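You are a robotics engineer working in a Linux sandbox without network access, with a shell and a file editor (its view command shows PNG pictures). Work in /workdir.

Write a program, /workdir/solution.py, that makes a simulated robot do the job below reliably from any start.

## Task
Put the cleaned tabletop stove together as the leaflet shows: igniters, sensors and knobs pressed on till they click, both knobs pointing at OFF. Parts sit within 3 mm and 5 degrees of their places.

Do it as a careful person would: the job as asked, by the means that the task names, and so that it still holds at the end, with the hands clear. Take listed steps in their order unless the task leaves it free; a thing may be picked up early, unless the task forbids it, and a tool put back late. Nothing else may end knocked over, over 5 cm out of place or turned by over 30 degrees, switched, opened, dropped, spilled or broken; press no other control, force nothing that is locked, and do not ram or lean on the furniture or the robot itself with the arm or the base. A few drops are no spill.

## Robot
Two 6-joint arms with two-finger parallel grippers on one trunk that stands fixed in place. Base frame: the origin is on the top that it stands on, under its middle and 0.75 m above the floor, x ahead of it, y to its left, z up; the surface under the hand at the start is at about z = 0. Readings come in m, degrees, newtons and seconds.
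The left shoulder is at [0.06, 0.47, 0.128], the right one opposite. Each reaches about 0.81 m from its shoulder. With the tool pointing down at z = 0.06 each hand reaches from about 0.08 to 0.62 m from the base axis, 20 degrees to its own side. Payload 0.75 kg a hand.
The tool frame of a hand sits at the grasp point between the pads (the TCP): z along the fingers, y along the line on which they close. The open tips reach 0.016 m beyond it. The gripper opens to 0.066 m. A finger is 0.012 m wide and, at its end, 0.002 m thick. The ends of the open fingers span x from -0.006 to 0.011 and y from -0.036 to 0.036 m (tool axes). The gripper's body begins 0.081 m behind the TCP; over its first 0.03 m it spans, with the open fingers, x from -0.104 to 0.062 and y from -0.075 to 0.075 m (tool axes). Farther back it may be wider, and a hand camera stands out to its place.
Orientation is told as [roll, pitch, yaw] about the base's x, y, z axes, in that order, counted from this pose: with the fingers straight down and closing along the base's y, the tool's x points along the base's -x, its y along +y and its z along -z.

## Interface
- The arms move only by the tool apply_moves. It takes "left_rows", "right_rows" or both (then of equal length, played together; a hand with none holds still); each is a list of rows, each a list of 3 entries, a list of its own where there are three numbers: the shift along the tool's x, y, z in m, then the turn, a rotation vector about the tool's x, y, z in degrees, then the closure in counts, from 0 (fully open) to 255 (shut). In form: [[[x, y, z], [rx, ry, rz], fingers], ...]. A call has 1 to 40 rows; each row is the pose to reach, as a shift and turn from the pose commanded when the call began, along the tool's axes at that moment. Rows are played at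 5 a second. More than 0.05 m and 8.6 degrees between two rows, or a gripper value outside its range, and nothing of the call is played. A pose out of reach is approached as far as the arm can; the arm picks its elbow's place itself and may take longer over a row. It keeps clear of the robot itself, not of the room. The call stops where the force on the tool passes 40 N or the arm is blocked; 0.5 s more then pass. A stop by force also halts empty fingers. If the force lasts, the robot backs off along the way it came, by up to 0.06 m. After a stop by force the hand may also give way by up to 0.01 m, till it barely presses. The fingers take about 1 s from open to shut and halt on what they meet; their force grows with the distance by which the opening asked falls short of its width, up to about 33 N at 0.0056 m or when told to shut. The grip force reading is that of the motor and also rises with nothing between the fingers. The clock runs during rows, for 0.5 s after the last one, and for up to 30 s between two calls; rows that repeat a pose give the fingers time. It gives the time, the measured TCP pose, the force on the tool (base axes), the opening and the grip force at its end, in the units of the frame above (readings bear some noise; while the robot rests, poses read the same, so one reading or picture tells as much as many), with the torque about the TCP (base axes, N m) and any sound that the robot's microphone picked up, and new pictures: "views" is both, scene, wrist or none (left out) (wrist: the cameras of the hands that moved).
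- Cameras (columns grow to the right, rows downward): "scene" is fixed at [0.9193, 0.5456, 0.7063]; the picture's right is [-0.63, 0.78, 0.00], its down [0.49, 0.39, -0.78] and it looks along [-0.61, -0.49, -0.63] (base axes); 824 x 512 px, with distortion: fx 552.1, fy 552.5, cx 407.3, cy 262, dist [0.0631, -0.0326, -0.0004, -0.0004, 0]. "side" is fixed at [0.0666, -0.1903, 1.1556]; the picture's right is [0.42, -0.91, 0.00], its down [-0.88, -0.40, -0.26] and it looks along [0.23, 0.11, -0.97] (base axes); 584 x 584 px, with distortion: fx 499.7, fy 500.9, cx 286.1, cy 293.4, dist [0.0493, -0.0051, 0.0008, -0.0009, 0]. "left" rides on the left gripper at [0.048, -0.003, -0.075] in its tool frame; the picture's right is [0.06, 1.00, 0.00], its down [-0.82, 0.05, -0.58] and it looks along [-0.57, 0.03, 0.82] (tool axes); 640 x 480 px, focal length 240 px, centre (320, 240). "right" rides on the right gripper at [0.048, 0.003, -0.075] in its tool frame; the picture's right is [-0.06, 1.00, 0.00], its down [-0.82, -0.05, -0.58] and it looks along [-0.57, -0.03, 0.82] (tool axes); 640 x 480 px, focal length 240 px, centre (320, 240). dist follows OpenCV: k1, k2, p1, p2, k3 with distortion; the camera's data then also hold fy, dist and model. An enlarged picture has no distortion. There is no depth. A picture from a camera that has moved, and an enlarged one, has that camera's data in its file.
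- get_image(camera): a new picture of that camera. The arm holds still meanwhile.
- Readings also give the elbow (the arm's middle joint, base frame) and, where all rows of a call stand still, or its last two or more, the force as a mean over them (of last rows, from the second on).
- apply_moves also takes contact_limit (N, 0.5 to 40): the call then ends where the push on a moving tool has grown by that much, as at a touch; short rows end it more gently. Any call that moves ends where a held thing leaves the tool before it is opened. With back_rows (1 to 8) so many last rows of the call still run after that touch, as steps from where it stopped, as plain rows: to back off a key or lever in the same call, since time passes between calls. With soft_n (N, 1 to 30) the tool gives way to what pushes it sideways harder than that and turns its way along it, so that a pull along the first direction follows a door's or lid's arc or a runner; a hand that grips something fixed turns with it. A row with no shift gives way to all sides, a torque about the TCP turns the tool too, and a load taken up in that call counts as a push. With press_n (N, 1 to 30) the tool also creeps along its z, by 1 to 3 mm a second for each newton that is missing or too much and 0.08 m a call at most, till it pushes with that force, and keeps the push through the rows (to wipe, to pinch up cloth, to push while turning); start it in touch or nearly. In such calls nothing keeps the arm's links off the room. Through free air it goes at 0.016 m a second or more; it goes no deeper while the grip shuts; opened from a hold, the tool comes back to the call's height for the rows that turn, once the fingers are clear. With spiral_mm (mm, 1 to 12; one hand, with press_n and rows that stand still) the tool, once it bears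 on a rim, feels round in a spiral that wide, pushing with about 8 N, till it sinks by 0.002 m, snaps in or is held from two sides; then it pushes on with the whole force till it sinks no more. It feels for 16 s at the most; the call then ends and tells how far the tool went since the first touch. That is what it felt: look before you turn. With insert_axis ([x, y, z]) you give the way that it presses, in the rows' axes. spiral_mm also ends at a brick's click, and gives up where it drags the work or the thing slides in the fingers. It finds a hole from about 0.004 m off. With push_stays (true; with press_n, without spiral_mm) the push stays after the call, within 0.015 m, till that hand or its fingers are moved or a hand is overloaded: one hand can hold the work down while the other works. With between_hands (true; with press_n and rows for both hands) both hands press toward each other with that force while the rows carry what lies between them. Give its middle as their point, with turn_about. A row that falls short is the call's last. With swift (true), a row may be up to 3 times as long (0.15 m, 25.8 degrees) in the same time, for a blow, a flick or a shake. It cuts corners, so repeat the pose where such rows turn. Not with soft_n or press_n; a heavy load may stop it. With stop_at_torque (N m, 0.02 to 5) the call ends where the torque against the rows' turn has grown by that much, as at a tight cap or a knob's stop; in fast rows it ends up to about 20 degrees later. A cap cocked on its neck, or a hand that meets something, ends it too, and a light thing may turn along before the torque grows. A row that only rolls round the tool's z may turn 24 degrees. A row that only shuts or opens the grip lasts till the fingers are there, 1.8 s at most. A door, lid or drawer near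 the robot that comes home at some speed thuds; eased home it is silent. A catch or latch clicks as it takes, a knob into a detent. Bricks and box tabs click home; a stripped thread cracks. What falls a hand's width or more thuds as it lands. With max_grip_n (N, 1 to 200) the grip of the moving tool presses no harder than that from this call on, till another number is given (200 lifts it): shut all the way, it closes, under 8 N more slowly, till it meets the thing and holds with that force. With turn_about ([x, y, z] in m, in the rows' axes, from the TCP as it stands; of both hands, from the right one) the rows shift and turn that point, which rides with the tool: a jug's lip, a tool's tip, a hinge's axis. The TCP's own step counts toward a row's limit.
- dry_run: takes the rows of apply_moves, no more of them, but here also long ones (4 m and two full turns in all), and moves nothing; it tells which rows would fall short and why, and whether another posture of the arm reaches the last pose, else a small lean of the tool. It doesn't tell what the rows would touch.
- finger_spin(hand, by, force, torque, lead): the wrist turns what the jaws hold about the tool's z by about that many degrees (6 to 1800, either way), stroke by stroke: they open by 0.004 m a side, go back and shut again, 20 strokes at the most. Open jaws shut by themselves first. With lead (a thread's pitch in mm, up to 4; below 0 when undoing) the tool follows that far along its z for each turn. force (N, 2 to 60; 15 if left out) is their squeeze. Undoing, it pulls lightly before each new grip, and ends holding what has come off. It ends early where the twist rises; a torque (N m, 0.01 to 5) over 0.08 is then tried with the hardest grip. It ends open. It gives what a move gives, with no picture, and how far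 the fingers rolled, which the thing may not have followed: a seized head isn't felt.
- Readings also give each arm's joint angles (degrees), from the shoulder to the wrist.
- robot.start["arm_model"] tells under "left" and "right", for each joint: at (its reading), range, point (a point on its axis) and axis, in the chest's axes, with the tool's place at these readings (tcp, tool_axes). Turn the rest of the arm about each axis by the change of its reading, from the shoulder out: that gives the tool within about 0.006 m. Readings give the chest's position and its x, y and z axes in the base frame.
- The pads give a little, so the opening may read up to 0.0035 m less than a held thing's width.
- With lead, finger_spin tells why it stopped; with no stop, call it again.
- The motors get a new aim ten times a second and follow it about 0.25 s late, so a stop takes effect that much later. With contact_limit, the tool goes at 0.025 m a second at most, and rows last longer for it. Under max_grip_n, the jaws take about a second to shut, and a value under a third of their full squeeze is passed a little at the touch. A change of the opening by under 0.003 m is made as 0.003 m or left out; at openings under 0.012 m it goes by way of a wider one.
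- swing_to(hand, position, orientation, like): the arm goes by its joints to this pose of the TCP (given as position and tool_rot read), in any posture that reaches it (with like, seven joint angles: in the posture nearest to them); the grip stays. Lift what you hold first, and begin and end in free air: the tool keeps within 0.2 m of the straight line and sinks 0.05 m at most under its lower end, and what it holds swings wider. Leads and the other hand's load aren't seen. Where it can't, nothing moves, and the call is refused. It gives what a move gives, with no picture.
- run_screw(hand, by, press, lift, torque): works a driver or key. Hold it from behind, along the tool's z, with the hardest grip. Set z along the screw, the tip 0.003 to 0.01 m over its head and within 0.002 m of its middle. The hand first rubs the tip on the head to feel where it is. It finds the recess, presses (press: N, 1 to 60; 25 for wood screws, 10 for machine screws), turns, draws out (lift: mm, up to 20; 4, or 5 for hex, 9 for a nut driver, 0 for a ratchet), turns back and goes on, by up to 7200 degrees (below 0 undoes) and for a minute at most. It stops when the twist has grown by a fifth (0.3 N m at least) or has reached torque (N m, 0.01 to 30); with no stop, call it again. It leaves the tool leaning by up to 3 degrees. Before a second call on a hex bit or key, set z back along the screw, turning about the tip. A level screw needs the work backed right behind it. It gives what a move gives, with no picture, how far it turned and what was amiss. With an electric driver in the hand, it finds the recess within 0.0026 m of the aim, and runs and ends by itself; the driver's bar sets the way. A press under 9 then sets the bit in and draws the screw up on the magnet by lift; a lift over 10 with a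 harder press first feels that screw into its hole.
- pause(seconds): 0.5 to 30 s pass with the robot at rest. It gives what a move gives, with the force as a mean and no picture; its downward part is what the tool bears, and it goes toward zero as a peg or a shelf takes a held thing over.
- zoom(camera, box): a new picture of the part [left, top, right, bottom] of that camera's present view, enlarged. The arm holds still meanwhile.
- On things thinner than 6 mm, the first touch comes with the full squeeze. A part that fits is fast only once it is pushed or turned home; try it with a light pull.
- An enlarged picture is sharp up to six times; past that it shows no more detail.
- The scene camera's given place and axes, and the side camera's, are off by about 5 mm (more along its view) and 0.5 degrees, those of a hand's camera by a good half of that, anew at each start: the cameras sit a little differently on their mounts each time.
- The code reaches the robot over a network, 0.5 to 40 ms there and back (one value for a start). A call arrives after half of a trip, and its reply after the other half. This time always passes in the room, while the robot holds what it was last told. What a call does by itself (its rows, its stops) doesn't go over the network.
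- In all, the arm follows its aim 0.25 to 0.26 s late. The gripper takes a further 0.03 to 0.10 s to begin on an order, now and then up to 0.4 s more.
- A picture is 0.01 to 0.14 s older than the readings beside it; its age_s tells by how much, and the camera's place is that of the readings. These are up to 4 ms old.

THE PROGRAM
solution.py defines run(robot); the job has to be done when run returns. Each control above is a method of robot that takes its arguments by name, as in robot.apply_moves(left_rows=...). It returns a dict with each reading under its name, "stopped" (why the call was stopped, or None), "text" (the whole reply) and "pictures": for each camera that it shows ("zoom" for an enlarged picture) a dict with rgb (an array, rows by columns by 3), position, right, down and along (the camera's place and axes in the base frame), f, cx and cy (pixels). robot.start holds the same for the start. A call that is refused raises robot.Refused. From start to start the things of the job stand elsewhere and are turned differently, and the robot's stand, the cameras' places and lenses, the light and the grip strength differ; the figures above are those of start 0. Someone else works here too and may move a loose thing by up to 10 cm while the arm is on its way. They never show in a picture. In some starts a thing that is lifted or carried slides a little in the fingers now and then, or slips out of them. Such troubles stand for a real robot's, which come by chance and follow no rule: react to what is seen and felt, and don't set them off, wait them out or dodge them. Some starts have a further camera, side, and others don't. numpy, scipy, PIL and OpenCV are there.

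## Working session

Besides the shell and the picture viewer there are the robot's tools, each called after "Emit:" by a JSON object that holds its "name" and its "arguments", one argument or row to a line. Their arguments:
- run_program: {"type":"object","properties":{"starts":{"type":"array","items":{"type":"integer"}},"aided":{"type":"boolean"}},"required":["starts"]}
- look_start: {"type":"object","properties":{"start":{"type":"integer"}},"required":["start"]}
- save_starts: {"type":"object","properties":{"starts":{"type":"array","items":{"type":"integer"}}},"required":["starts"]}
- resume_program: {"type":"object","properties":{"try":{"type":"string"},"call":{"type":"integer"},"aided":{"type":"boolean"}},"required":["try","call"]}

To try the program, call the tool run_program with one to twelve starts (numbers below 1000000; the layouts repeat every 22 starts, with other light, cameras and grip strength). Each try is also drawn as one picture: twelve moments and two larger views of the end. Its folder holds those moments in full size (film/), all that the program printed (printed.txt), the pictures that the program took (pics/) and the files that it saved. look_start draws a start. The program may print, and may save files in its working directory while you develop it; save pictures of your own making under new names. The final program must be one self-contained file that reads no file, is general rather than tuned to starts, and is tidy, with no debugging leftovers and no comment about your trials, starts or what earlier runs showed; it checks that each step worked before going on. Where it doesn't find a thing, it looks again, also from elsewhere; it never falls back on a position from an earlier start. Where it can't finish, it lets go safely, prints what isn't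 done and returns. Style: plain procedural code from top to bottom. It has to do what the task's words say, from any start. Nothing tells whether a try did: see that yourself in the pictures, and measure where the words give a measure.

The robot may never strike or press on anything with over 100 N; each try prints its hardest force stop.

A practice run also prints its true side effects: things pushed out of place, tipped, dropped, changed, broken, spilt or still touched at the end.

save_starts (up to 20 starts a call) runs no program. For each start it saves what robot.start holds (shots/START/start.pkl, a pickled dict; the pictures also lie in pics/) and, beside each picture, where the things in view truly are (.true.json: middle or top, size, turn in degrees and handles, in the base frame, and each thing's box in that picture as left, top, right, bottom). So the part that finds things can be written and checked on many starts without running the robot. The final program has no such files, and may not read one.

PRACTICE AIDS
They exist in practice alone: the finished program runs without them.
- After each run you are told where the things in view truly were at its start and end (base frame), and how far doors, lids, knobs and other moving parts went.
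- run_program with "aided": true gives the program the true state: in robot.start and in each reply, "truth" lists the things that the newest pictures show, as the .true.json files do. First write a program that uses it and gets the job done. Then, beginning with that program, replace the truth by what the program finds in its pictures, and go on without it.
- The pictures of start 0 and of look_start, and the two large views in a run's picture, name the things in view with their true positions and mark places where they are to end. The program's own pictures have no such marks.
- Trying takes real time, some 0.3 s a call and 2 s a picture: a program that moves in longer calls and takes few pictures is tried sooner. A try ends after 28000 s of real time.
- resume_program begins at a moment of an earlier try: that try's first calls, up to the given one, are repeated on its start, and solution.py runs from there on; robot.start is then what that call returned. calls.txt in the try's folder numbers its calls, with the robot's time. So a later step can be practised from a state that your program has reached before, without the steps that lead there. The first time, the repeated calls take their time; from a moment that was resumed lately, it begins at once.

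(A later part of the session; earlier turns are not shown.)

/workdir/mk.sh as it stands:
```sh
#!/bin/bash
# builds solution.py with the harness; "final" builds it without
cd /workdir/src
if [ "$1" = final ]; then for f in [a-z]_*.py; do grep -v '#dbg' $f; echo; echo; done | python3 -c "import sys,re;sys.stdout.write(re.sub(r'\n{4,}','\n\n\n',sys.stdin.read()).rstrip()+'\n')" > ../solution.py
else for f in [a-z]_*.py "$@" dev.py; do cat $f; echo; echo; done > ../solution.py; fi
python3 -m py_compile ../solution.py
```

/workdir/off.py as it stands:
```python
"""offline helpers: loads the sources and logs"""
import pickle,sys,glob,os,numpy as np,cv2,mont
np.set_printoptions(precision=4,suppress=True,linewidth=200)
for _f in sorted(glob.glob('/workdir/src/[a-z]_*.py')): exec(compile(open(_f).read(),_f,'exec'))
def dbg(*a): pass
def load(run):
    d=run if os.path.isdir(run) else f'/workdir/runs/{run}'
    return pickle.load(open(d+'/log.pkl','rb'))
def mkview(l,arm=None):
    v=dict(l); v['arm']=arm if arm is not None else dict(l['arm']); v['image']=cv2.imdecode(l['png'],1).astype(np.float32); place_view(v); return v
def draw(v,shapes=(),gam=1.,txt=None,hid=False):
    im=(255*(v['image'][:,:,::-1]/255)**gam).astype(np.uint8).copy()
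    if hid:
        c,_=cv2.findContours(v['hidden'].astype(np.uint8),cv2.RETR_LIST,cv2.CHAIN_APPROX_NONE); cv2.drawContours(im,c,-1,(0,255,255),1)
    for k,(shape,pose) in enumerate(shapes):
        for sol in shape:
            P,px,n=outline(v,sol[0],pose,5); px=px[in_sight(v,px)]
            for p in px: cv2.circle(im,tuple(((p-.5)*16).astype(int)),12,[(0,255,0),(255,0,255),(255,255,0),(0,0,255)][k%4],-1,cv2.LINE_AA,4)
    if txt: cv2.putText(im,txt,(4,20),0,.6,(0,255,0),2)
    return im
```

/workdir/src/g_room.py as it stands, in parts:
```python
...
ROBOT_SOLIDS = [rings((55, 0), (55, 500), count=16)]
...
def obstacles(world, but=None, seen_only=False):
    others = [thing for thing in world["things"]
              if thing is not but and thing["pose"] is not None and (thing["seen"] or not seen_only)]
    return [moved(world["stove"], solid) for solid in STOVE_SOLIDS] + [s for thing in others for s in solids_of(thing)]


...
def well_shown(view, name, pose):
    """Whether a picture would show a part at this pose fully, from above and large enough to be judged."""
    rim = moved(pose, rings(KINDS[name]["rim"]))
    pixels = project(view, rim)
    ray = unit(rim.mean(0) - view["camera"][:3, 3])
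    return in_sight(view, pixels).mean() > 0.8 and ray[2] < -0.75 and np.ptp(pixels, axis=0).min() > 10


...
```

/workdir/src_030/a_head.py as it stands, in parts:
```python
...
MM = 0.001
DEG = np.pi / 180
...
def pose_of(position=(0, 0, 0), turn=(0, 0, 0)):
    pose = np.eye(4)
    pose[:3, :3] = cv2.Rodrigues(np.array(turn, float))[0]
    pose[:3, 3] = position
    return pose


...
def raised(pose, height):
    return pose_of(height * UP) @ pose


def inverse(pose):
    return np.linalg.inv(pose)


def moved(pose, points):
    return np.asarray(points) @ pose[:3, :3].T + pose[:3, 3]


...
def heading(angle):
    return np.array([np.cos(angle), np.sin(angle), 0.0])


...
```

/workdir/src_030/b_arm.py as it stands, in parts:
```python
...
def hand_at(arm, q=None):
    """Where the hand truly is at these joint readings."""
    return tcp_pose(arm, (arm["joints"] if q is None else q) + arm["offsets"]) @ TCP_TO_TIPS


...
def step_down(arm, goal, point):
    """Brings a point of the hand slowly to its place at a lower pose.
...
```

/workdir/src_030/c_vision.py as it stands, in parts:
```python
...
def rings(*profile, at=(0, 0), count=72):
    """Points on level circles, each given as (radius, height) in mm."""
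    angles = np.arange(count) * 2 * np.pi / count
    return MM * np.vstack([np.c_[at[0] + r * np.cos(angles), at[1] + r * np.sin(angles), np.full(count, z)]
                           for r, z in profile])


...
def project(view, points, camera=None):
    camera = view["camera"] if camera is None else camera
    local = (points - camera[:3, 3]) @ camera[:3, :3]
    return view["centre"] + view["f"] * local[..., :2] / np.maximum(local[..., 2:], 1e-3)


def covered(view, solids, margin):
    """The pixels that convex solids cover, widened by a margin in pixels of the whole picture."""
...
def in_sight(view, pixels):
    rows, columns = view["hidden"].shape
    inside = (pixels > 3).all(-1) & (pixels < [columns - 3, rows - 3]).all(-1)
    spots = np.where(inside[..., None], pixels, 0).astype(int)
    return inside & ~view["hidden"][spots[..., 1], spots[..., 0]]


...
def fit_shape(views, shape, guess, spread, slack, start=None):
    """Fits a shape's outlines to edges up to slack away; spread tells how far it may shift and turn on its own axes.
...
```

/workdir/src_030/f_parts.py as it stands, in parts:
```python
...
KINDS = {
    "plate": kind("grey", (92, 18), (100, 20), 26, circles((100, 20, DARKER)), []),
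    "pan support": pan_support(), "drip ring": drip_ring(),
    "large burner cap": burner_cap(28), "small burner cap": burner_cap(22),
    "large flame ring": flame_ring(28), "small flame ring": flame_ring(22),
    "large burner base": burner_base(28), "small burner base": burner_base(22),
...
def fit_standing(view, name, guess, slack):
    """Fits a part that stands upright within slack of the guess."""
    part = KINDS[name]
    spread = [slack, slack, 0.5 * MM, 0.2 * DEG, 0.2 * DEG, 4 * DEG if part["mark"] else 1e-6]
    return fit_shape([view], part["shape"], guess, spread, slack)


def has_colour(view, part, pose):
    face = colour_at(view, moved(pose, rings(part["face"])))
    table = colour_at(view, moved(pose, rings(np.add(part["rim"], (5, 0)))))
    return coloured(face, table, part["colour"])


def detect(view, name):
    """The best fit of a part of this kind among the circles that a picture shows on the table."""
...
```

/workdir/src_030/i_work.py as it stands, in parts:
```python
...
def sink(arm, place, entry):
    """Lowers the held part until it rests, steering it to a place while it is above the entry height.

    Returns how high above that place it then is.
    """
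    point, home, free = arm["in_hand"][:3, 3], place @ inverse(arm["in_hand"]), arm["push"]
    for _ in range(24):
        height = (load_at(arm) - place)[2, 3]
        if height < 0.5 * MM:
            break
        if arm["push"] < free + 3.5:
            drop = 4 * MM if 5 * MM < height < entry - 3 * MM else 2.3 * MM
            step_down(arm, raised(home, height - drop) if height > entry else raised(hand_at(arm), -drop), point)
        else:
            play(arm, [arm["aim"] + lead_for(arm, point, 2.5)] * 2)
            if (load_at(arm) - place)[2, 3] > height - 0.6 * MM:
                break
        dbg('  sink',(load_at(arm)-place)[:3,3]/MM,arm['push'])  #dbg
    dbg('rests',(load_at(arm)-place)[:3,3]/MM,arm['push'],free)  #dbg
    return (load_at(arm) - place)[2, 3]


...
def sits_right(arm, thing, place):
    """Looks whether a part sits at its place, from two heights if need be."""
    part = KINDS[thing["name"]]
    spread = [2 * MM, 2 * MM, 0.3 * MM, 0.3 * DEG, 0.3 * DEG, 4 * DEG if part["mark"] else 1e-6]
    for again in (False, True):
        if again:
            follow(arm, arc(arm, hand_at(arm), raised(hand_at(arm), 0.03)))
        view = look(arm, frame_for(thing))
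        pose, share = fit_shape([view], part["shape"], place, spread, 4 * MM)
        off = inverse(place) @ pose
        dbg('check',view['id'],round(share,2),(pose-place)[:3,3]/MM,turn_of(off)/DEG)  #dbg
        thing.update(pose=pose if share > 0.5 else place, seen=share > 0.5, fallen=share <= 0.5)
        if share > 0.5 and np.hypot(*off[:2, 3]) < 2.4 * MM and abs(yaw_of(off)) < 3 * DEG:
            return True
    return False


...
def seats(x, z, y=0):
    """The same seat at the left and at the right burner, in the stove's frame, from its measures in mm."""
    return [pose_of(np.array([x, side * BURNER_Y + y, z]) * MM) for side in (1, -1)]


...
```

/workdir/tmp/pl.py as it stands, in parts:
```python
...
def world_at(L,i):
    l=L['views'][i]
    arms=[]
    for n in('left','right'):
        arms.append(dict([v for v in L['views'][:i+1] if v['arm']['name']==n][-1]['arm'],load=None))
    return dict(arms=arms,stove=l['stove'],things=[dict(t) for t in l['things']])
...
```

```bash
cd /workdir && python3 - <<'E'
p='src/i_work.py'
s=open(p).read()
s=s.replace('''    Returns how high above that place it then is.
    """
    point, home, free = arm["in_hand"][:3, 3], place @ inverse(arm["in_hand"]), arm["push"]
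''','''    A wide ring has play on its seat, and is steered all the way. Returns how high above that place the part then is.
    """
    point, home, free = arm["in_hand"][:3, 3], place @ inverse(arm["in_hand"]), arm["push"]
''')
s=s.replace('''            step_down(arm, raised(home, height - drop) if height > entry else raised(hand_at(arm), -drop), point)
''','''            steered = height > entry or KINDS[arm["load"]["name"]]["hole"]
            step_down(arm, raised(home, height - drop) if steered else raised(hand_at(arm), -drop), point)
''')
s=s.replace('''    for again in (False, True):
        if again:''','''    guesses = [place] + [pose_of(3 * MM * heading(k * np.pi / 3)) @ place for k in range(6) if part["hole"]]
    for again in (False, True):
        if again:''')
s=s.replace('''        pose, share = fit_shape([view], part["shape"], place, spread, 4 * MM)
        off =''','''        fits = [fit_shape([view], part["shape"], guess, spread, 4 * MM) for guess in guesses]
        pose, share = max(fits, key=lambda fit: fit[1])
        off =''')
s=s.replace("np.hypot(*off[:2, 3]) < 2.4 * MM","np.hypot(*off[:2, 3]) < 2.2 * MM")
open(p,'w').write(s)
E
diff src_030/i_work.py src/i_work.py; ./mk.sh; cat > tmp/ck4.py <<'E'
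import sys,re; sys.path.insert(0,'/workdir')
exec(open('/workdir/off.py').read())
np.set_printoptions(precision=1)
part=KINDS['drip ring']
for run in sorted(sum((glob.glob('runs/'+p) for p in sys.argv[1:]),[])):
    L=load(run)
    for i,l in enumerate(L['views']):
        if l['caller']!='sits_right' or l['tag']!='drip ring': continue
        v=mkview(l)
        place=min((l['stove']@s for s in seats(0,0)),key=lambda p:np.linalg.norm(p[:2,3]-v['hand'][:2,3]))
        sp=[2*MM,2*MM,.3*MM,.3*DEG,.3*DEG,1e-6]
        fits=[fit_shape([v],part['shape'],pose_of(o)@place,sp,4*MM) for o in [np.zeros(3)]+[3*MM*heading(k*np.pi/3) for k in range(6)]]
        p1,s1=max(fits,key=lambda f:f[1])
        print(run[5:],i,'%.2f'%fits[0][1],(fits[0][0]-place)[:2,3]/MM,'| %.2f'%s1,(p1-place)[:2,3]/MM,flush=True)
E
(python3 tmp/ck4.py '032_*' '031_*' > tmp/o1.txt &  python3 tmp/ck4.py '027_*' > tmp/o2.txt; wait); cat tmp/o1.txt tmp/o2.txt
```

```text
81c81
<     Returns how high above that place it then is.
---
>     A wide ring has play on its seat, and is steered all the way. Returns how high above that place the part then is.
90c90,91
<             step_down(arm, raised(home, height - drop) if height > entry else raised(hand_at(arm), -drop), point)
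---
>             steered = height > entry or KINDS[arm["load"]["name"]]["hole"]
>             step_down(arm, raised(home, height - drop) if steered else raised(hand_at(arm), -drop), point)
142a144
>     guesses = [place] + [pose_of(3 * MM * heading(k * np.pi / 3)) @ place for k in range(6) if part["hole"]]
147c149,150
<         pose, share = fit_shape([view], part["shape"], place, spread, 4 * MM)
---
>         fits = [fit_shape([view], part["shape"], guess, spread, 4 * MM) for guess in guesses]
>         pose, share = max(fits, key=lambda fit: fit[1])
151c154
<         if share > 0.5 and np.hypot(*off[:2, 3]) < 2.4 * MM and abs(yaw_of(off)) < 3 * DEG:
---
>         if share > 0.5 and np.hypot(*off[:2, 3]) < 2.2 * MM and abs(yaw_of(off)) < 3 * DEG:
031_start37 43 0.85 [-0.5  0.4] | 0.85 [-0.5  0.4]
031_start37 50 0.78 [0.7 0.9] | 0.79 [0.8 0.8]
031_start40 43 0.80 [ 0.2 -0.5] | 0.80 [ 0.2 -0.5]
031_start40 47 0.81 [1.  0.2] | 0.82 [1.  0.2]
031_start41 44 0.76 [ 0.3 -0.2] | 0.79 [ 0.3 -0.1]
031_start41 48 0.93 [0.1 0. ] | 0.93 [0.1 0. ]
031_start8 54 0.75 [ 0.8 -0.4] | 0.75 [ 0.8 -0.4]
031_start8 58 0.86 [ 0.2 -0.3] | 0.86 [ 0.2 -0.3]
032_start116 51 0.79 [1.2 0.6] | 0.79 [1.2 0.6]
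032_start116 63 0.90 [ 0.1 -0.5] | 0.90 [ 0.1 -0.5]
032_start40 43 0.80 [ 0.1 -0.3] | 0.80 [ 0.1 -0.3]
032_start40 47 0.81 [0.6 0.3] | 0.81 [0.6 0.3]
032_start63 44 0.83 [ 0.5 -0.5] | 0.83 [ 0.5 -0.5]
032_start63 48 0.92 [ 0.  -0.4] | 0.92 [ 0.  -0.4]
032_start8 52 0.79 [ 0.2 -0.4] | 0.79 [ 0.2 -0.4]
032_start8 56 0.89 [ 0.4 -0.6] | 0.89 [ 0.4 -0.6]
027_start110 42 0.89 [ 0.7 -0.8] | 0.89 [ 0.7 -0.8]
027_start110 46 0.83 [0.6 0.4] | 0.83 [0.6 0.4]
027_start111 44 0.88 [ 0.2 -0. ] | 0.88 [ 0.2 -0. ]
027_start111 48 0.89 [ 0.  -0.2] | 0.89 [ 0.  -0.2]
027_start112 44 0.84 [0.3 0.4] | 0.86 [0.3 0.4]
027_start112 48 0.86 [ 0.1 -0.5] | 0.86 [ 0.1 -0.5]
027_start113 48 0.84 [-0.  -0.8] | 0.84 [-0.  -0.8]
027_start113 52 0.84 [0.4 0. ] | 0.84 [0.4 0. ]
027_start114 42 0.86 [ 0.1 -0. ] | 0.86 [ 0.1 -0. ]
027_start114 46 0.95 [ 0.5 -0.7] | 0.95 [ 0.5 -0.7]
027_start115 48 0.90 [ 0.9 -0.7] | 0.90 [ 0.9 -0.7]
027_start115 52 0.85 [-0.   0.2] | 0.85 [-0.   0.2]
027_start116 43 0.81 [ 0.4 -0.4] | 0.82 [ 0.4 -0.4]
027_start116 47 0.89 [-0.7 -0.3] | 0.89 [-0.7 -0.3]
027_start117 43 0.81 [ 0.3 -0.5] | 0.81 [ 0.3 -0.5]
027_start117 47 0.90 [0.3 0.1] | 0.90 [0.3 0.1]
```

Emit:
{"name": "run_program", "arguments": {
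  "starts": [30,40,37,34],
  "aided": true
}}

```text
start 30: the program ran to its end; ended at 927 s after 557 calls; force stops 0; side effects: none; picture: runs/033_start30/film.png
truly, at the start (base frame, m): drip ring middle [0.465, 0.153, 0.008], turned -88.0 degrees; large burner base middle [0.163, 0.189, 0.014], turned -123.0 degrees; large flame ring middle [0.338, 0.273, 0.008], turned -65.0 degrees; large burner cap middle [0.285, 0.38, 0.007], turned -109.0 degrees; pan support middle [0.297, 0.142, 0.034], turned -86.0 degrees; knob bezel middle [0.178, 0.042, 0.004], turned -117.0 degrees; drip ring middle [0.465, -0.443, 0.008], turned -90.0 degrees; small burner base middle [0.187, -0.576, 0.014], turned -86.0 degrees; small flame ring middle [0.371, -0.603, 0.008], turned -76.0 degrees; small burner cap middle [0.514, -0.559, 0.007], turned -98.0 degrees; pan support middle [0.276, -0.457, 0.034], turned -95.0 degrees; knob bezel middle [0.194, -0.337, 0.004], turned -77.0 degrees; igniter middle [0.218, -0.128, 0.017], turned 180.0 degrees; flame sensor middle [0.187, -0.154, 0.017], turned 156.0 degrees; stove knob middle [0.195, -0.045, 0.013], turned -141.0 degrees; igniter middle [0.242, -0.064, 0.017], turned -176.0 degrees
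truly, at the end (base frame, m): drip ring middle [0.427, -0.063, 0.066], turned -91.0 degrees; large burner base middle [0.428, -0.064, 0.077], turned -48.0 degrees; large flame ring middle [0.428, -0.063, 0.093], turned -18.0 degrees; large burner cap middle [0.428, -0.063, 0.102], turned 146.0 degrees; pan support middle [0.427, -0.064, 0.092], turned 1.0 degrees; knob bezel middle [0.31, -0.063, 0.062], turned 170.0 degrees; drip ring middle [0.427, -0.248, 0.066], turned -33.0 degrees; small burner base middle [0.428, -0.247, 0.077], turned -85.0 degrees; small flame ring middle [0.428, -0.246, 0.093], turned 33.0 degrees; small burner cap middle [0.429, -0.246, 0.102], turned -71.0 degrees; pan support middle [0.428, -0.248, 0.092], turned -90.0 degrees; knob bezel middle [0.309, -0.246, 0.062], turned -92.0 degrees; igniter middle [0.402, -0.219, 0.08], turned -150.0 degrees; flame sensor middle [0.402, -0.091, 0.08], turned 149.0 degrees; stove knob middle [0.31, -0.063, 0.079], turned -90.0 degrees; igniter middle [0.402, -0.035, 0.08], turned -56.0 degrees
The stove is put together.

start 40: the program ran to its end; ended at 913 s after 539 calls; force stops 0; side effects: none; picture: runs/033_start40/film.png
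truly, at the start (base frame, m): drip ring middle [0.492, 0.162, 0.008], turned -90.0 degrees; large burner base middle [0.163, 0.173, 0.014], turned -69.0 degrees; large flame ring middle [0.336, 0.265, 0.008], turned -90.0 degrees; large burner cap middle [0.267, 0.35, 0.007], turned -112.0 degrees; pan support middle [0.298, 0.146, 0.034], turned -91.0 degrees; knob bezel middle [0.174, 0.051, 0.004], turned -79.0 degrees; drip ring middle [0.434, -0.437, 0.008], turned -96.0 degrees; small burner base middle [0.2, -0.58, 0.014], turned -81.0 degrees; small flame ring middle [0.356, -0.604, 0.008], turned -79.0 degrees; small burner cap middle [0.472, -0.564, 0.007], turned -72.0 degrees; pan support middle [0.261, -0.448, 0.034], turned -91.0 degrees; knob bezel middle [0.216, -0.326, 0.004], turned -105.0 degrees; igniter middle [0.212, -0.044, 0.017], turned 148.0 degrees; flame sensor middle [0.2, -0.146, 0.017], turned 180.0 degrees; stove knob middle [0.176, -0.098, 0.013], turned -93.0 degrees; igniter middle [0.254, -0.164, 0.017], turned -170.0 degrees
truly, at the end (base frame, m): drip ring middle [0.428, -0.063, 0.066], turned -75.0 degrees; large burner base middle [0.428, -0.063, 0.077], turned -40.0 degrees; large flame ring middle [0.428, -0.062, 0.093], turned -44.0 degrees; large burner cap middle [0.427, -0.062, 0.102], turned 143.0 degrees; pan support middle [0.428, -0.063, 0.092], turned -179.0 degrees; knob bezel middle [0.31, -0.063, 0.062], turned -76.0 degrees; drip ring middle [0.428, -0.247, 0.066], turned -97.0 degrees; small burner base middle [0.428, -0.247, 0.077], turned -16.0 degrees; small flame ring middle [0.428, -0.247, 0.093], turned -50.0 degrees; small burner cap middle [0.427, -0.248, 0.102], turned -11.0 degrees; pan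 support middle [0.427, -0.247, 0.092], turned -90.0 degrees; knob bezel middle [0.31, -0.248, 0.062], turned -105.0 degrees; igniter middle [0.402, -0.035, 0.08], turned -167.0 degrees; flame sensor middle [0.402, -0.091, 0.08], turned 134.0 degrees; stove knob middle [0.31, -0.063, 0.079], turned -90.0 degrees; igniter middle [0.402, -0.219, 0.08], turned -33.0 degrees
The stove is put together.

start 37: the program ran to its end; ended at 1383 s after 738 calls; force stops 0; side effects: none; picture: runs/033_start37/film.png
truly, at the start (base frame, m): drip ring middle [0.492, 0.253, 0.008], turned -90.0 degrees; large burner base middle [0.23, 0.364, 0.014], turned -86.0 degrees; large flame ring middle [0.329, 0.373, 0.008], turned -109.0 degrees; large burner cap middle [0.2, 0.458, 0.007], turned -63.0 degrees; pan support middle [0.294, 0.24, 0.034], turned -89.0 degrees; knob bezel middle [0.173, 0.101, 0.004], turned -69.0 degrees; drip ring middle [0.456, -0.394, 0.008], turned -98.0 degrees; small burner base middle [0.25, -0.5, 0.014], turned -83.0 degrees; small flame ring middle [0.321, -0.498, 0.008], turned -98.0 degrees; small burner cap middle [0.338, -0.387, 0.007], turned -102.0 degrees; pan support middle [0.209, -0.357, 0.034], turned -95.0 degrees; knob bezel middle [0.14, -0.166, 0.004], turned -77.0 degrees; igniter middle [0.248, -0.017, 0.017], turned 175.0 degrees; flame sensor middle [0.196, -0.042, 0.017], turned -161.0 degrees; stove knob middle [0.221, 0.033, 0.013], turned -146.0 degrees; igniter middle [0.247, -0.11, 0.017], turned 168.0 degrees
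truly, at the end (base frame, m): drip ring middle [0.428, 0.037, 0.066], turned -108.0 degrees; large burner base middle [0.428, 0.037, 0.077], turned -146.0 degrees; large flame ring middle [0.428, 0.037, 0.093], turned 130.0 degrees; large burner cap middle [0.427, 0.038, 0.102], turned 38.0 degrees; pan support middle [0.428, 0.038, 0.092], turned 179.0 degrees; knob bezel middle [0.31, 0.037, 0.062], turned 5.0 degrees; drip ring middle [0.427, -0.147, 0.066], turned -52.0 degrees; small burner base middle [0.428, -0.147, 0.077], turned 36.0 degrees; small flame ring middle [0.428, -0.147, 0.093], turned -99.0 degrees; small burner cap middle [0.429, -0.146, 0.102], turned -74.0 degrees; pan support middle [0.427, -0.148, 0.092], turned -90.0 degrees; knob bezel middle [0.31, -0.147, 0.062], turned -153.0 degrees; igniter middle [0.402, 0.065, 0.08], turned 128.0 degrees; flame sensor middle [0.402, 0.009, 0.08], turned -176.0 degrees; stove knob middle [0.31, 0.037, 0.079], turned -90.0 degrees; igniter middle [0.402, -0.119, 0.08], turned 107.0 degrees
small burner cap: stopped in row 5 (right hand): the held thing left the tool; the commanded pose is now the measured one
pan support: stopped in row 4 (right hand): the held thing left the tool; the commanded pose is now the measured one
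The stove is put together.

start 34: the program ran to its end; ended at 897 s after 543 calls; force stops 0; side effects: none; picture: runs/033_start34/film.png
truly, at the start (base frame, m): drip ring middle [0.452, 0.124, 0.008], turned -88.0 degrees; large burner base middle [0.177, 0.277, 0.014], turned -61.0 degrees; large flame ring middle [0.355, 0.275, 0.008], turned -86.0 degrees; large burner cap middle [0.327, 0.37, 0.007], turned -83.0 degrees; pan support middle [0.284, 0.147, 0.034], turned -89.0 degrees; knob bezel middle [0.152, -0.054, 0.004], turned -90.0 degrees; drip ring middle [0.44, -0.451, 0.008], turned -74.0 degrees; small burner base middle [0.197, -0.592, 0.014], turned -96.0 degrees; small flame ring middle [0.326, -0.59, 0.008], turned -72.0 degrees; small burner cap middle [0.464, -0.599, 0.007], turned -70.0 degrees; pan support middle [0.26, -0.459, 0.034], turned -88.0 degrees; knob bezel middle [0.19, -0.334, 0.004], turned -83.0 degrees; igniter middle [0.207, -0.124, 0.017], turned -173.0 degrees; flame sensor middle [0.223, -0.095, 0.017], turned -174.0 degrees; stove knob middle [0.225, -0.037, 0.013], turned -97.0 degrees; igniter middle [0.228, -0.161, 0.017], turned 165.0 degrees
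truly, at the end (base frame, m): drip ring middle [0.429, -0.063, 0.066], turned -92.0 degrees; large burner base middle [0.428, -0.063, 0.077], turned -16.0 degrees; large flame ring middle [0.428, -0.063, 0.093], turned -41.0 degrees; large burner cap middle [0.427, -0.062, 0.102], turned -38.0 degrees; pan support middle [0.428, -0.063, 0.092], turned 1.0 degrees; knob bezel middle [0.309, -0.063, 0.062], turned 180.0 degrees; drip ring middle [0.429, -0.247, 0.066], turned -85.0 degrees; small burner base middle [0.428, -0.247, 0.077], turned -65.0 degrees; small flame ring middle [0.428, -0.248, 0.093], turned -57.0 degrees; small burner cap middle [0.427, -0.247, 0.102], turned 4.0 degrees; pan support middle [0.428, -0.247, 0.092], turned -90.0 degrees; knob bezel middle [0.31, -0.247, 0.062], turned -143.0 degrees; igniter middle [0.402, -0.035, 0.08], turned -141.0 degrees; flame sensor middle [0.402, -0.091, 0.08], turned 150.0 degrees; stove knob middle [0.31, -0.063, 0.079], turned -90.0 degrees; igniter middle [0.402, -0.219, 0.08], turned 104.0 degrees
The stove is put together.
```

```bash
cd /workdir; for s in 30 40 37 34; do echo "-- $s"; awk '/=aside= pan|== pan/{f=1} /== bezel/{f=0} f' runs/033_start$s/dbg.txt | grep -E "==|aside|rests|check|TROUBLE|closely|in hand" | cut -c1-150; done; echo; grep -E "TROUBLE|aside|closely" runs/033_start37/dbg.txt | cut -c1-150; python3 tmp/creep.py '033_*' | grep -E "pan|drip"
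```

```text
-- 30
375 == pan support left 6.0 pitch 30 [ 0.297  0.141 -0.001]
388 in hand 74 0.75 0.77 [-0.5 -0.9  0.4] [-0.191  0.088 -0.228] 0.0056
405 rests [ 1.9  1.6 -1.2] 2.5 -2.1
409 check 75 0.84 [ 0.  -0.8 -0.4] [0.1 0.7 1.4]
409 == pan support right 0.0 pitch 0 [ 0.277 -0.458 -0.001]
423 in hand 78 0.83 0.84 [-0.2  1.   0. ] [ 0.412 -0.477 -0.239] 0.0056
434 rests [ 0.9  0.3 -0.1] 1.9 -1.3
438 check 79 0.82 [ 0.533 -0.213 -0.2  ] [-0.218  0.489  0.063]
-- 40
366 == pan support left 6.5 pitch 30 [ 0.299  0.147 -0.001]
380 in hand 74 0.64 0.66 [-1.1  0.   0.2] [-0.044  0.328 -0.46 ] 0.0055
390 rests [ 2.2  1.5 -0.5] 0.1 -3.4
394 check 75 0.73 [ 0.685 -0.101 -0.141] [0.4 0.7 1.2]
394 == pan support right 0.0 pitch 0 [ 0.261 -0.447  0.001]
408 in hand 78 0.8 0.83 [-0.586  0.046  0.088] [ 0.1 -2.  -0.1] 0.0055
418 rests [ 0.2 -0.9 -0.7] -1.2 -0.5
422 check 79 0.84 [-0.8 -0.1 -0.2] [-0.25  -0.134  0.315]
-- 37
501 == pan support left 1.0 pitch 8 [ 0.297  0.241 -0.   ]
514 in hand 109 0.82 0.83 [-0.2  0.7 -0. ] [ 0.095 -0.349 -0.012] 0.0056
526 rests [-2. -1. -1.] 2.2 -1.2
530 check 110 0.8 [-0.164  0.305 -0.198] [ 0.9 -0.4 -1. ]
530 == pan support right 0.2 pitch -8 [ 0.208 -0.355 -0.001]
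535 == pan support right 0.2 pitch -8 [ 0.201 -0.296 -0.002]
545 TROUBLE pan support stopped in row 4 (right hand): the held thing left the tool; the commanded pose is now the measured one
555 closely pan support [114, 115, 116] [ 0.201 -0.296  0.03 ] 0.106 0.68 [ 0.201 -0.289 -0.   ] 0
561 closely pan support [117, 118, 119] [ 0.201 -0.289  0.005] 0.02 0.72 [ 0.201 -0.289 -0.001] 0
561 == pan support right 0.2 pitch -8 [ 0.201 -0.289 -0.001]
573 in hand 122 0.77 0.78 [ 0.076  0.152 -0.241] [ 0.366 -0.236  0.138] 0.0056
585 rests [ 1.   2.9 -0.6] 1.7 -1.1
589 check 123 0.83 [1.2 2.  0.4] [0.626 0.466 0.291]
591 check 124 0.82 [1.  2.4 0.1] [0.593 0.577 0.225]
599 in hand 125 0.71 0.76 [-0.4 -1.7  0.2] [-1.  -1.   0.3] 0.0056
616 rests [-1.1  0.8 -1. ] 1.1 -1.6
620 check 126 0.62 [-0.3 -1.   0.3] [0.7 0.3 0.7]
-- 34
377 == pan support left 5.8 pitch 30 [ 0.282  0.146 -0.   ]
390 in hand 77 0.75 0.76 [-0.7 -0.4  0. ] [-0.189  0.019  0.19 ] 0.0056
402 rests [ 2.7  2.5 -2.1] -1.3 -2.2
406 check 78 0.7 [0.5 1.  0.2] [0.2 0.1 1.2]
406 == pan support right 0.0 pitch 0 [ 0.258 -0.461  0.   ]
420 in hand 81 0.76 0.78 [ 0.578 -0.274 -0.127] [-0.099 -0.581  0.039] 0.0056
432 rests [ 1.3 -0.4 -0.6] 5.5 -1.4
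436 check 82 0.84 [1.  0.2 0. ] [ 0.039 -0.077  0.418]

463 TROUBLE small burner cap stopped in row 5 (right hand): the held thing left the tool; the commanded pose is now the measured one
472 closely small burner cap [97, 98, 99] [ 0.336 -0.386  0.03 ] 0.081 0.86 [ 0.337 -0.386  0.003] 6
478 closely small burner cap [100, 101, 102] [ 0.336 -0.385  0.012] 0.02 0.88 [ 0.337 -0.386  0.002] 1
545 TROUBLE pan support stopped in row 4 (right hand): the held thing left the tool; the commanded pose is now the measured one
555 closely pan support [114, 115, 116] [ 0.201 -0.296  0.03 ] 0.106 0.68 [ 0.201 -0.289 -0.   ] 0
561 closely pan support [117, 118, 119] [ 0.201 -0.289  0.005] 0.02 0.72 [ 0.201 -0.289 -0.001] 0
('drip ring', 'left', -23) 2 |q3| 8 creep 0.09 max 0.10  xy0 1.1 xy1 0.5 max 0.7 steps 4
('drip ring', 'left', -8) 1 |q3| 0 creep 0.04 max 0.04  xy0 0.2 xy1 0.5 max 0.5 steps 4
('drip ring', 'right', 0) 4 |q3| 3 creep 0.11 max 0.17  xy0 0.8 xy1 0.8 max 1.8 steps 3
('pan support', 'left', 8) 1 |q3| 1 creep 1.61 max 1.61  xy0 1.1 xy1 2.2 max 2.2 steps 9
('pan support', 'left', 30) 3 |q3| 20 creep 1.26 max 2.01  xy0 1.3 xy1 2.9 max 3.7 steps 10
('pan support', 'right', -8) 2 |q3| 3 creep 1.09 max 1.09  xy0 0.9 xy1 2.2 max 3.1 steps 10
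('pan support', 'right', 0) 3 |q3| 3 creep 0.13 max 0.23  xy0 0.5 xy1 1.1 max 1.4 steps 7
```

```bash
cd /workdir && grep -v -E "sink|press|lowered|gap|shoulder" runs/033_start37/dbg.txt | sed -n '20,110p' | cut -c1-140
```

```text
54 == flame sensor right 0.8 pitch -16 [ 0.198 -0.041  0.   ]
66 in hand 26 0.79 0.8 [-0.064 -0.126  0.207] [-0.27   0.046 -0.003] 0.011
76 rests [-0.1  0.4  1.8] 8.2 0.8
79    reply: None snap []
83 check 27 0.81 [-0.352  0.332  0.249] [ 0.347  0.478 -0.   ]
83 == flame sensor right 0.0 pitch 0 [ 0.21  -0.121  0.   ]
94 in hand 30 0.73 0.74 [ 0.242 -0.397 -0.011] [-0.21  -0.528 -0.002] 0.011
104 rests [0.3 0.1 2.9] 9.4 0.5
107    reply: None snap []
111 check 31 0.82 [-0.19   0.208  0.244] [0.598 0.11  0.   ]
111 == igniter left 0.2 pitch -8 [ 0.249 -0.017  0.001]
125 in hand 34 0.79 0.82 [0.148 0.167 0.157] [ 0.3 -0.7  0. ] 0.011
135 rests [-0.1  0.2  2.4] 12.7 0.8
137    reply: None snap []
141 check 35 0.78 [-0.124 -0.023  0.502] [-0.172  0.084 -0.   ]
141 == igniter right 0.3 pitch 0 [ 0.248 -0.109  0.   ]
154 in hand 38 0.63 0.68 [-0.4 -0.5  0.8] [-0.4   -0.553  0.001] 0.011
163 rests [0.8 0.1 3.3] 11.8 1.6
165    reply: None snap []
169 check 39 0.88 [0.335 0.67  0.373] [-0.299 -0.311  0.   ]
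255 found drip ring 65 0.97 [ 0.454 -0.394  0.   ]
255 == drip ring left 0.2 pitch -8 [ 0.496  0.252 -0.002]
269 in hand 68 0.86 0.9 [ 2.1 -0.2 -0.3] [0.289 0.098 0.038] 0.0025
278 rests [-0.237 -0.397  0.339] 4.1 -0.8
282 check 69 0.85 [-0.439  0.413 -0.255] [-0.145  0.262  0.   ]
282 == drip ring right 0.0 pitch 0 [ 0.454 -0.394  0.   ]
295 in hand 72 0.65 0.71 [ 2.5 -0.2  0.7] [ 0.8 -0.4 -0.1] 0.0018
302 rests [ 0.158 -0.438  0.016] 0.6 -0.7
306 check 73 0.83 [ 0.031  0.161 -0.151] [-0.  0.  0.]
306 == large burner base left 1.5 pitch -16 [0.235 0.366 0.   ]
320 in hand 76 0.78 0.94 [0.9 0.3 3.8] [ 0.6  4.7 -0.1] 0.0542
332 rests [ 0.8 -0.4 13.9] 9.3 -0.2
334 in hand 77 0.92 0.93 [-0.075  0.021  0.139] [ 0.087 -0.093 -0.033] 0.0542
347 rests [0.244 0.069 0.272] 0.1 0.3
351 check 78 0.9 [0.3 0.7 0.2] [-0.2 -0.9 -0. ]
351 == small burner base right 0.5 pitch 0 [ 0.248 -0.498  0.   ]
364 in hand 81 0.81 0.9 [-1.1 -0.4  0.9] [-0.369  0.3    0.016] 0.0427
377 rests [ 0.586 -0.058  0.601] 12.0 0.9
381 check 82 0.95 [0.312 0.375 0.499] [-0.02  -0.107  0.   ]
381 == large flame ring left 1.2 pitch -16 [0.334 0.375 0.   ]
393 in hand 85 0.93 0.94 [ 0.407  0.219 -0.062] [-0.     0.118 -0.02 ] 0.0551
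398 rests [-0.5  1.1  0. ] 0.3 -0.8
402 check 86 0.92 [-0.5  1.5  0.1] [-0.04  -0.183 -0.   ]
402 == small flame ring right 0.0 pitch 0 [ 0.316 -0.497  0.002]
414 in hand 89 0.81 0.84 [ 0.523 -0.455  0.021] [-0.117 -0.182  0.021] 0.0427
422 rests [0.2 0.3 1.2] 8.6 0.2
426 check 90 0.85 [0.8 0.4 0.3] [ 0.166 -0.055  0.   ]
426 == large burner cap left 4.7 pitch 16 [ 0.205  0.461 -0.   ]
438 in hand 93 0.98 1.0 [-0.364  0.131  0.377] [ 0.4 -0.8  0. ] 0.0556
447 rests [0.1 0.8 0.4] 1.0 -1.5
451 check 94 0.89 [-0.5  1.3 -0.4] [-0.021  0.137 -0.   ]
451 == small burner cap right 0.4 pitch 0 [ 0.336 -0.386  0.001]
463    reply: stopped in row 5 (right hand): the held thing left the tool; the commanded pose is now the measured one None []
463 TROUBLE small burner cap stopped in row 5 (right hand): the held thing left the tool; the commanded pose is now the measured one
472 closely small burner cap [97, 98, 99] [ 0.336 -0.386  0.03 ] 0.081 0.86 [ 0.337 -0.386  0.003] 6
478 closely small burner cap [100, 101, 102] [ 0.336 -0.385  0.012] 0.02 0.88 [ 0.337 -0.386  0.002] 1
478 == small burner cap right 0.4 pitch 0 [ 0.336 -0.386  0.001]
489 in hand 105 0.93 0.97 [ 0.194 -0.374  0.3  ] [-0.132 -0.432 -0.002] 0.0436
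497 rests [-0.178  0.207  0.36 ] 9.7 -0.1
501 check 106 0.97 [ 1.2  1.5 -0.1] [-0.021  0.142 -0.   ]
501 == pan support left 1.0 pitch 8 [ 0.297  0.241 -0.   ]
514 in hand 109 0.82 0.83 [-0.2  0.7 -0. ] [ 0.095 -0.349 -0.012] 0.0056
526 rests [-2. -1. -1.] 2.2 -1.2
530 check 110 0.8 [-0.164  0.305 -0.198] [ 0.9 -0.4 -1. ]
530 == pan support right 0.2 pitch -8 [ 0.208 -0.355 -0.001]
535 lost pan support 111 0.022813688212927757 [ 0.208 -0.355 -0.001]
535 found pan support 111 0.85 [ 0.201 -0.296 -0.002]
535 MOVED
535 == pan support right 0.2 pitch -8 [ 0.201 -0.296 -0.002]
545    reply: stopped in row 4 (right hand): the held thing left the tool; the commanded pose is now the measured one None []
545 TROUBLE pan support stopped in row 4 (right hand): the held thing left the tool; the commanded pose is now the measured one
555 closely pan support [114, 115, 116] [ 0.201 -0.296  0.03 ] 0.106 0.68 [ 0.201 -0.289 -0.   ] 0
561 closely pan support [117, 118, 119] [ 0.201 -0.289  0.005] 0.02 0.72 [ 0.201 -0.289 -0.001] 0
561 == pan support right 0.2 pitch -8 [ 0.201 -0.289 -0.001]
573 in hand 122 0.77 0.78 [ 0.076  0.152 -0.241] [ 0.366 -0.236  0.138] 0.0056
585 rests [ 1.   2.9 -0.6] 1.7 -1.1
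589 check 123 0.83 [1.2 2.  0.4] [0.626 0.466 0.291]
591 check 124 0.82 [1.  2.4 0.1] [0.593 0.577 0.225]
599 in hand 125 0.71 0.76 [-0.4 -1.7  0.2] [-1.  -1.   0.3] 0.0056
616 rests [-1.1  0.8 -1. ] 1.1 -1.6
620 check 126 0.62 [-0.3 -1.   0.3] [0.7 0.3 0.7]
620 == bezel left 0.0 pitch 0 [0.175 0.103 0.   ]
633 in hand 129 0.89 0.93 [0.137 0.238 0.022] [ 0.103  0.267 -0.011] 0.0401
642 rests [-0.189  0.222  0.607] 12.4 0.9
646 check 130 0.93 [-0.267  0.199 -0.194] [-0.059  0.296  0.   ]
646 == bezel right 0.2 pitch -8 [ 0.14  -0.165  0.   ]
660 in hand 133 0.95 0.98 [-0.3 -0.4  0.9] [-0.368  0.029  0.001] 0.0409
669 rests [ 0.539  0.084 -0.664] 4.4 1.2
673 check 134 0.96 [-0.312 -0.339 -0.342] [0.095 0.209 0.   ]
673 == knob left 0.0 pitch 0 [0.223 0.034 0.   ]
687 in hand 137 0.9 0.93 [-0.322  0.146  0.663] [ 0.182  0.288 -0.067] 0.0088
```

```bash
cd /workdir && sed -n '1,20p' runs/033_start37/dbg.txt | cut -c1-100; cat > tmp/dr.py <<'E'
import sys; sys.path.insert(0,'/workdir')
__name__='x'
exec(open('/workdir/tmp/pl.py').read())
L=load('033_start37'); ims=[]
P=pose_of((.456,-.394,0))
for i,l in enumerate(L['views'][:66]):
    if l['things'] is None: continue
    v=mkview(l); px=project(v,moved(P,rings((65,15))))
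    f=in_sight(v,px).mean()
    if f<.5: continue
    w=world_at(L,i) if i>25 else dict(stove=l['stove'],things=l['things'])
    th=[t for t in w['things'] if t['name']=='drip ring'][1]
    rest = dict(v, hidden=v["hidden"] | covered(v, obstacles(w, th, True) + ROBOT_SOLIDS, 0))
    p,s=detect(rest,'drip ring'); p2,s2=fit_standing(rest,'drip ring',P,3*MM)
    print(i,l['caller'],round(f,2),well_shown(rest,'drip ring',P),None if p is None else p[:3,3],round(s,2),round(s2,2),has_colour(rest,KINDS['drip ring'],p2))
    ims.append(draw(rest,[(KINDS['drip ring']['shape'],p2)],txt=str(i),hid=True))
ims=(ims*4)[:4]
cv2.imwrite('tmp/a.png',np.vstack([np.hstack(ims[:2]),np.hstack(ims[2:])]))
E
python3 tmp/dr.py
```

```text
32 stove [ 0.429 -0.056  0.058] -0.7029551328975948 [-1.5  0.3  0.2  3.3 -2.1 -0.9] [-1.7 -0.3  0.1 
34 found knob 14 0.95 [0.223 0.034 0.   ]
34 found knob 14 0.93 [ 0.214 -0.18  -0.   ]
34 found bezel 14 0.93 [ 0.14  -0.164  0.   ]
34 found flame sensor 14 0.93 [ 0.21  -0.121 -0.   ]
34 found flame sensor 14 0.84 [ 0.197 -0.04   0.   ]
34 found igniter 14 0.79 [ 0.25  -0.016  0.   ]
34 found igniter 14 0.76 [ 0.248 -0.109  0.   ]
36 found bezel 15 0.87 [ 0.176  0.103 -0.   ]
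38 found pan support 16 0.81 [ 0.298  0.241 -0.   ]
38 found drip ring 16 0.92 [ 0.496  0.252 -0.001]
40 found large flame ring 17 0.86 [0.334 0.374 0.   ]
40 found large burner base 17 0.88 [0.235 0.366 0.001]
42 found plate 18 1.0 [ 0.506  0.449 -0.002]
42 found large burner cap 18 0.9 [ 0.205  0.461 -0.   ]
50 found small burner cap 21 1.0 [ 0.336 -0.386  0.   ]
52 found pan support 22 0.89 [ 0.208 -0.355 -0.   ]
52 found small flame ring 22 0.77 [ 0.317 -0.497  0.   ]
54 found small burner base 23 0.99 [ 0.248 -0.498  0.   ]
54 == flame sensor right 0.8 pitch -16 [ 0.198 -0.041  0.   ]
21 look_at 0.76 False [ 0.4541 -0.3939 -0.0002] 0.96 0.96 True
22 look_at 1.0 True [ 0.453  -0.3944 -0.0002] 0.72 0.72 True
23 look_at 0.83 True [ 0.4542 -0.394   0.0006] 0.69 0.69 True
64 look_at 0.54 False [ 0.4539 -0.3947 -0.0001] 0.8 0.8 True
65 look_at 1.0 True [ 0.454  -0.3942  0.0002] 0.97 0.97 True
```

View /workdir/tmp/a.png

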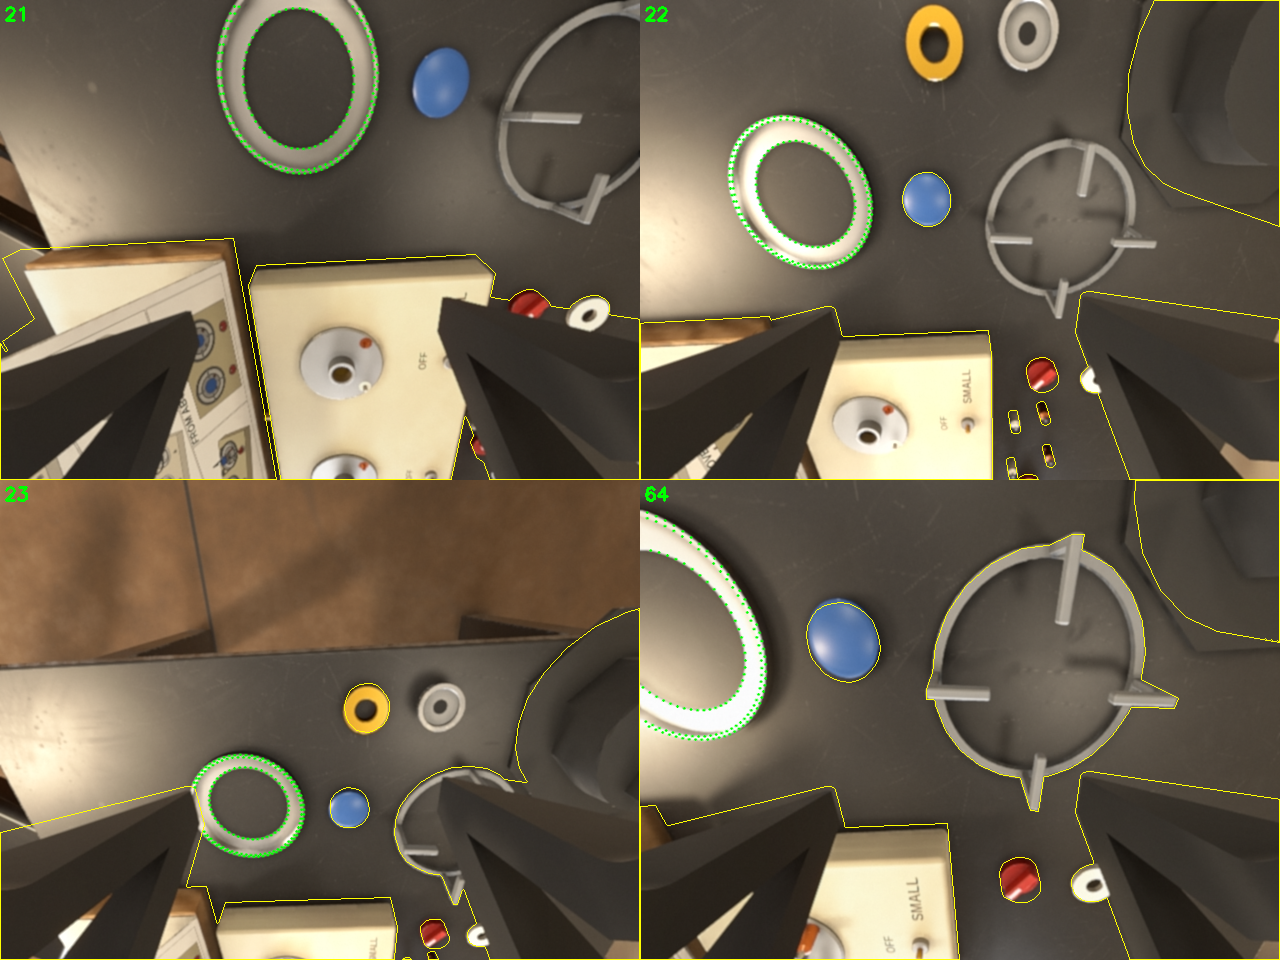

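```bash
cd /workdir && ./mk.sh final && awk 'length>120' solution.py | wc -l; grep -c -E "dbg|LOG|TAG|truth" solution.py; python3 -c "import solution" && md5sum solution.py && cp solution.py sol_034.py && cp -r src src_034 && diff sol_030.py solution.py
```

```text
0
0
2d80b2dd971a9e332a5a85e29a6fd57b  solution.py
833c833,834
<             thing["seen"] = share > KINDS[name]["sure"] and well_shown(rest, name, pose)
---
>             expected = thing is wanted and share and np.linalg.norm((pose - thing["pose"])[:3, 3]) < 0.02
>             thing["seen"] = share > KINDS[name]["sure"] and (expected or well_shown(rest, name, pose))
935c936
< PITCHES = np.array([0, -8, 8, -16, 16, -23, 23, -30, -36]) * DEG
---
> PITCHES = np.array([0, -8, 8, -16, 16, -23, 23, -30, 30, -36, 36]) * DEG
1233c1234
<     Returns how high above that place it then is.
---
>     A wide ring has play on its seat, and is steered all the way. Returns how high above that place the part then is.
1242c1243,1244
<             step_down(arm, raised(home, height - drop) if height > entry else raised(hand_at(arm), -drop), point)
---
>             steered = height > entry or KINDS[arm["load"]["name"]]["hole"]
>             step_down(arm, raised(home, height - drop) if steered else raised(hand_at(arm), -drop), point)
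1290a1293
>     guesses = [place] + [pose_of(3 * MM * heading(k * np.pi / 3)) @ place for k in range(6) if part["hole"]]
1295c1298,1299
<         pose, share = fit_shape([view], part["shape"], place, spread, 4 * MM)
---
>         fits = [fit_shape([view], part["shape"], guess, spread, 4 * MM) for guess in guesses]
>         pose, share = max(fits, key=lambda fit: fit[1])
1298c1302
<         if share > 0.5 and np.hypot(*off[:2, 3]) < 2.4 * MM and abs(yaw_of(off)) < 3 * DEG:
---
>         if share > 0.5 and np.hypot(*off[:2, 3]) < 2.2 * MM and abs(yaw_of(off)) < 3 * DEG:
```

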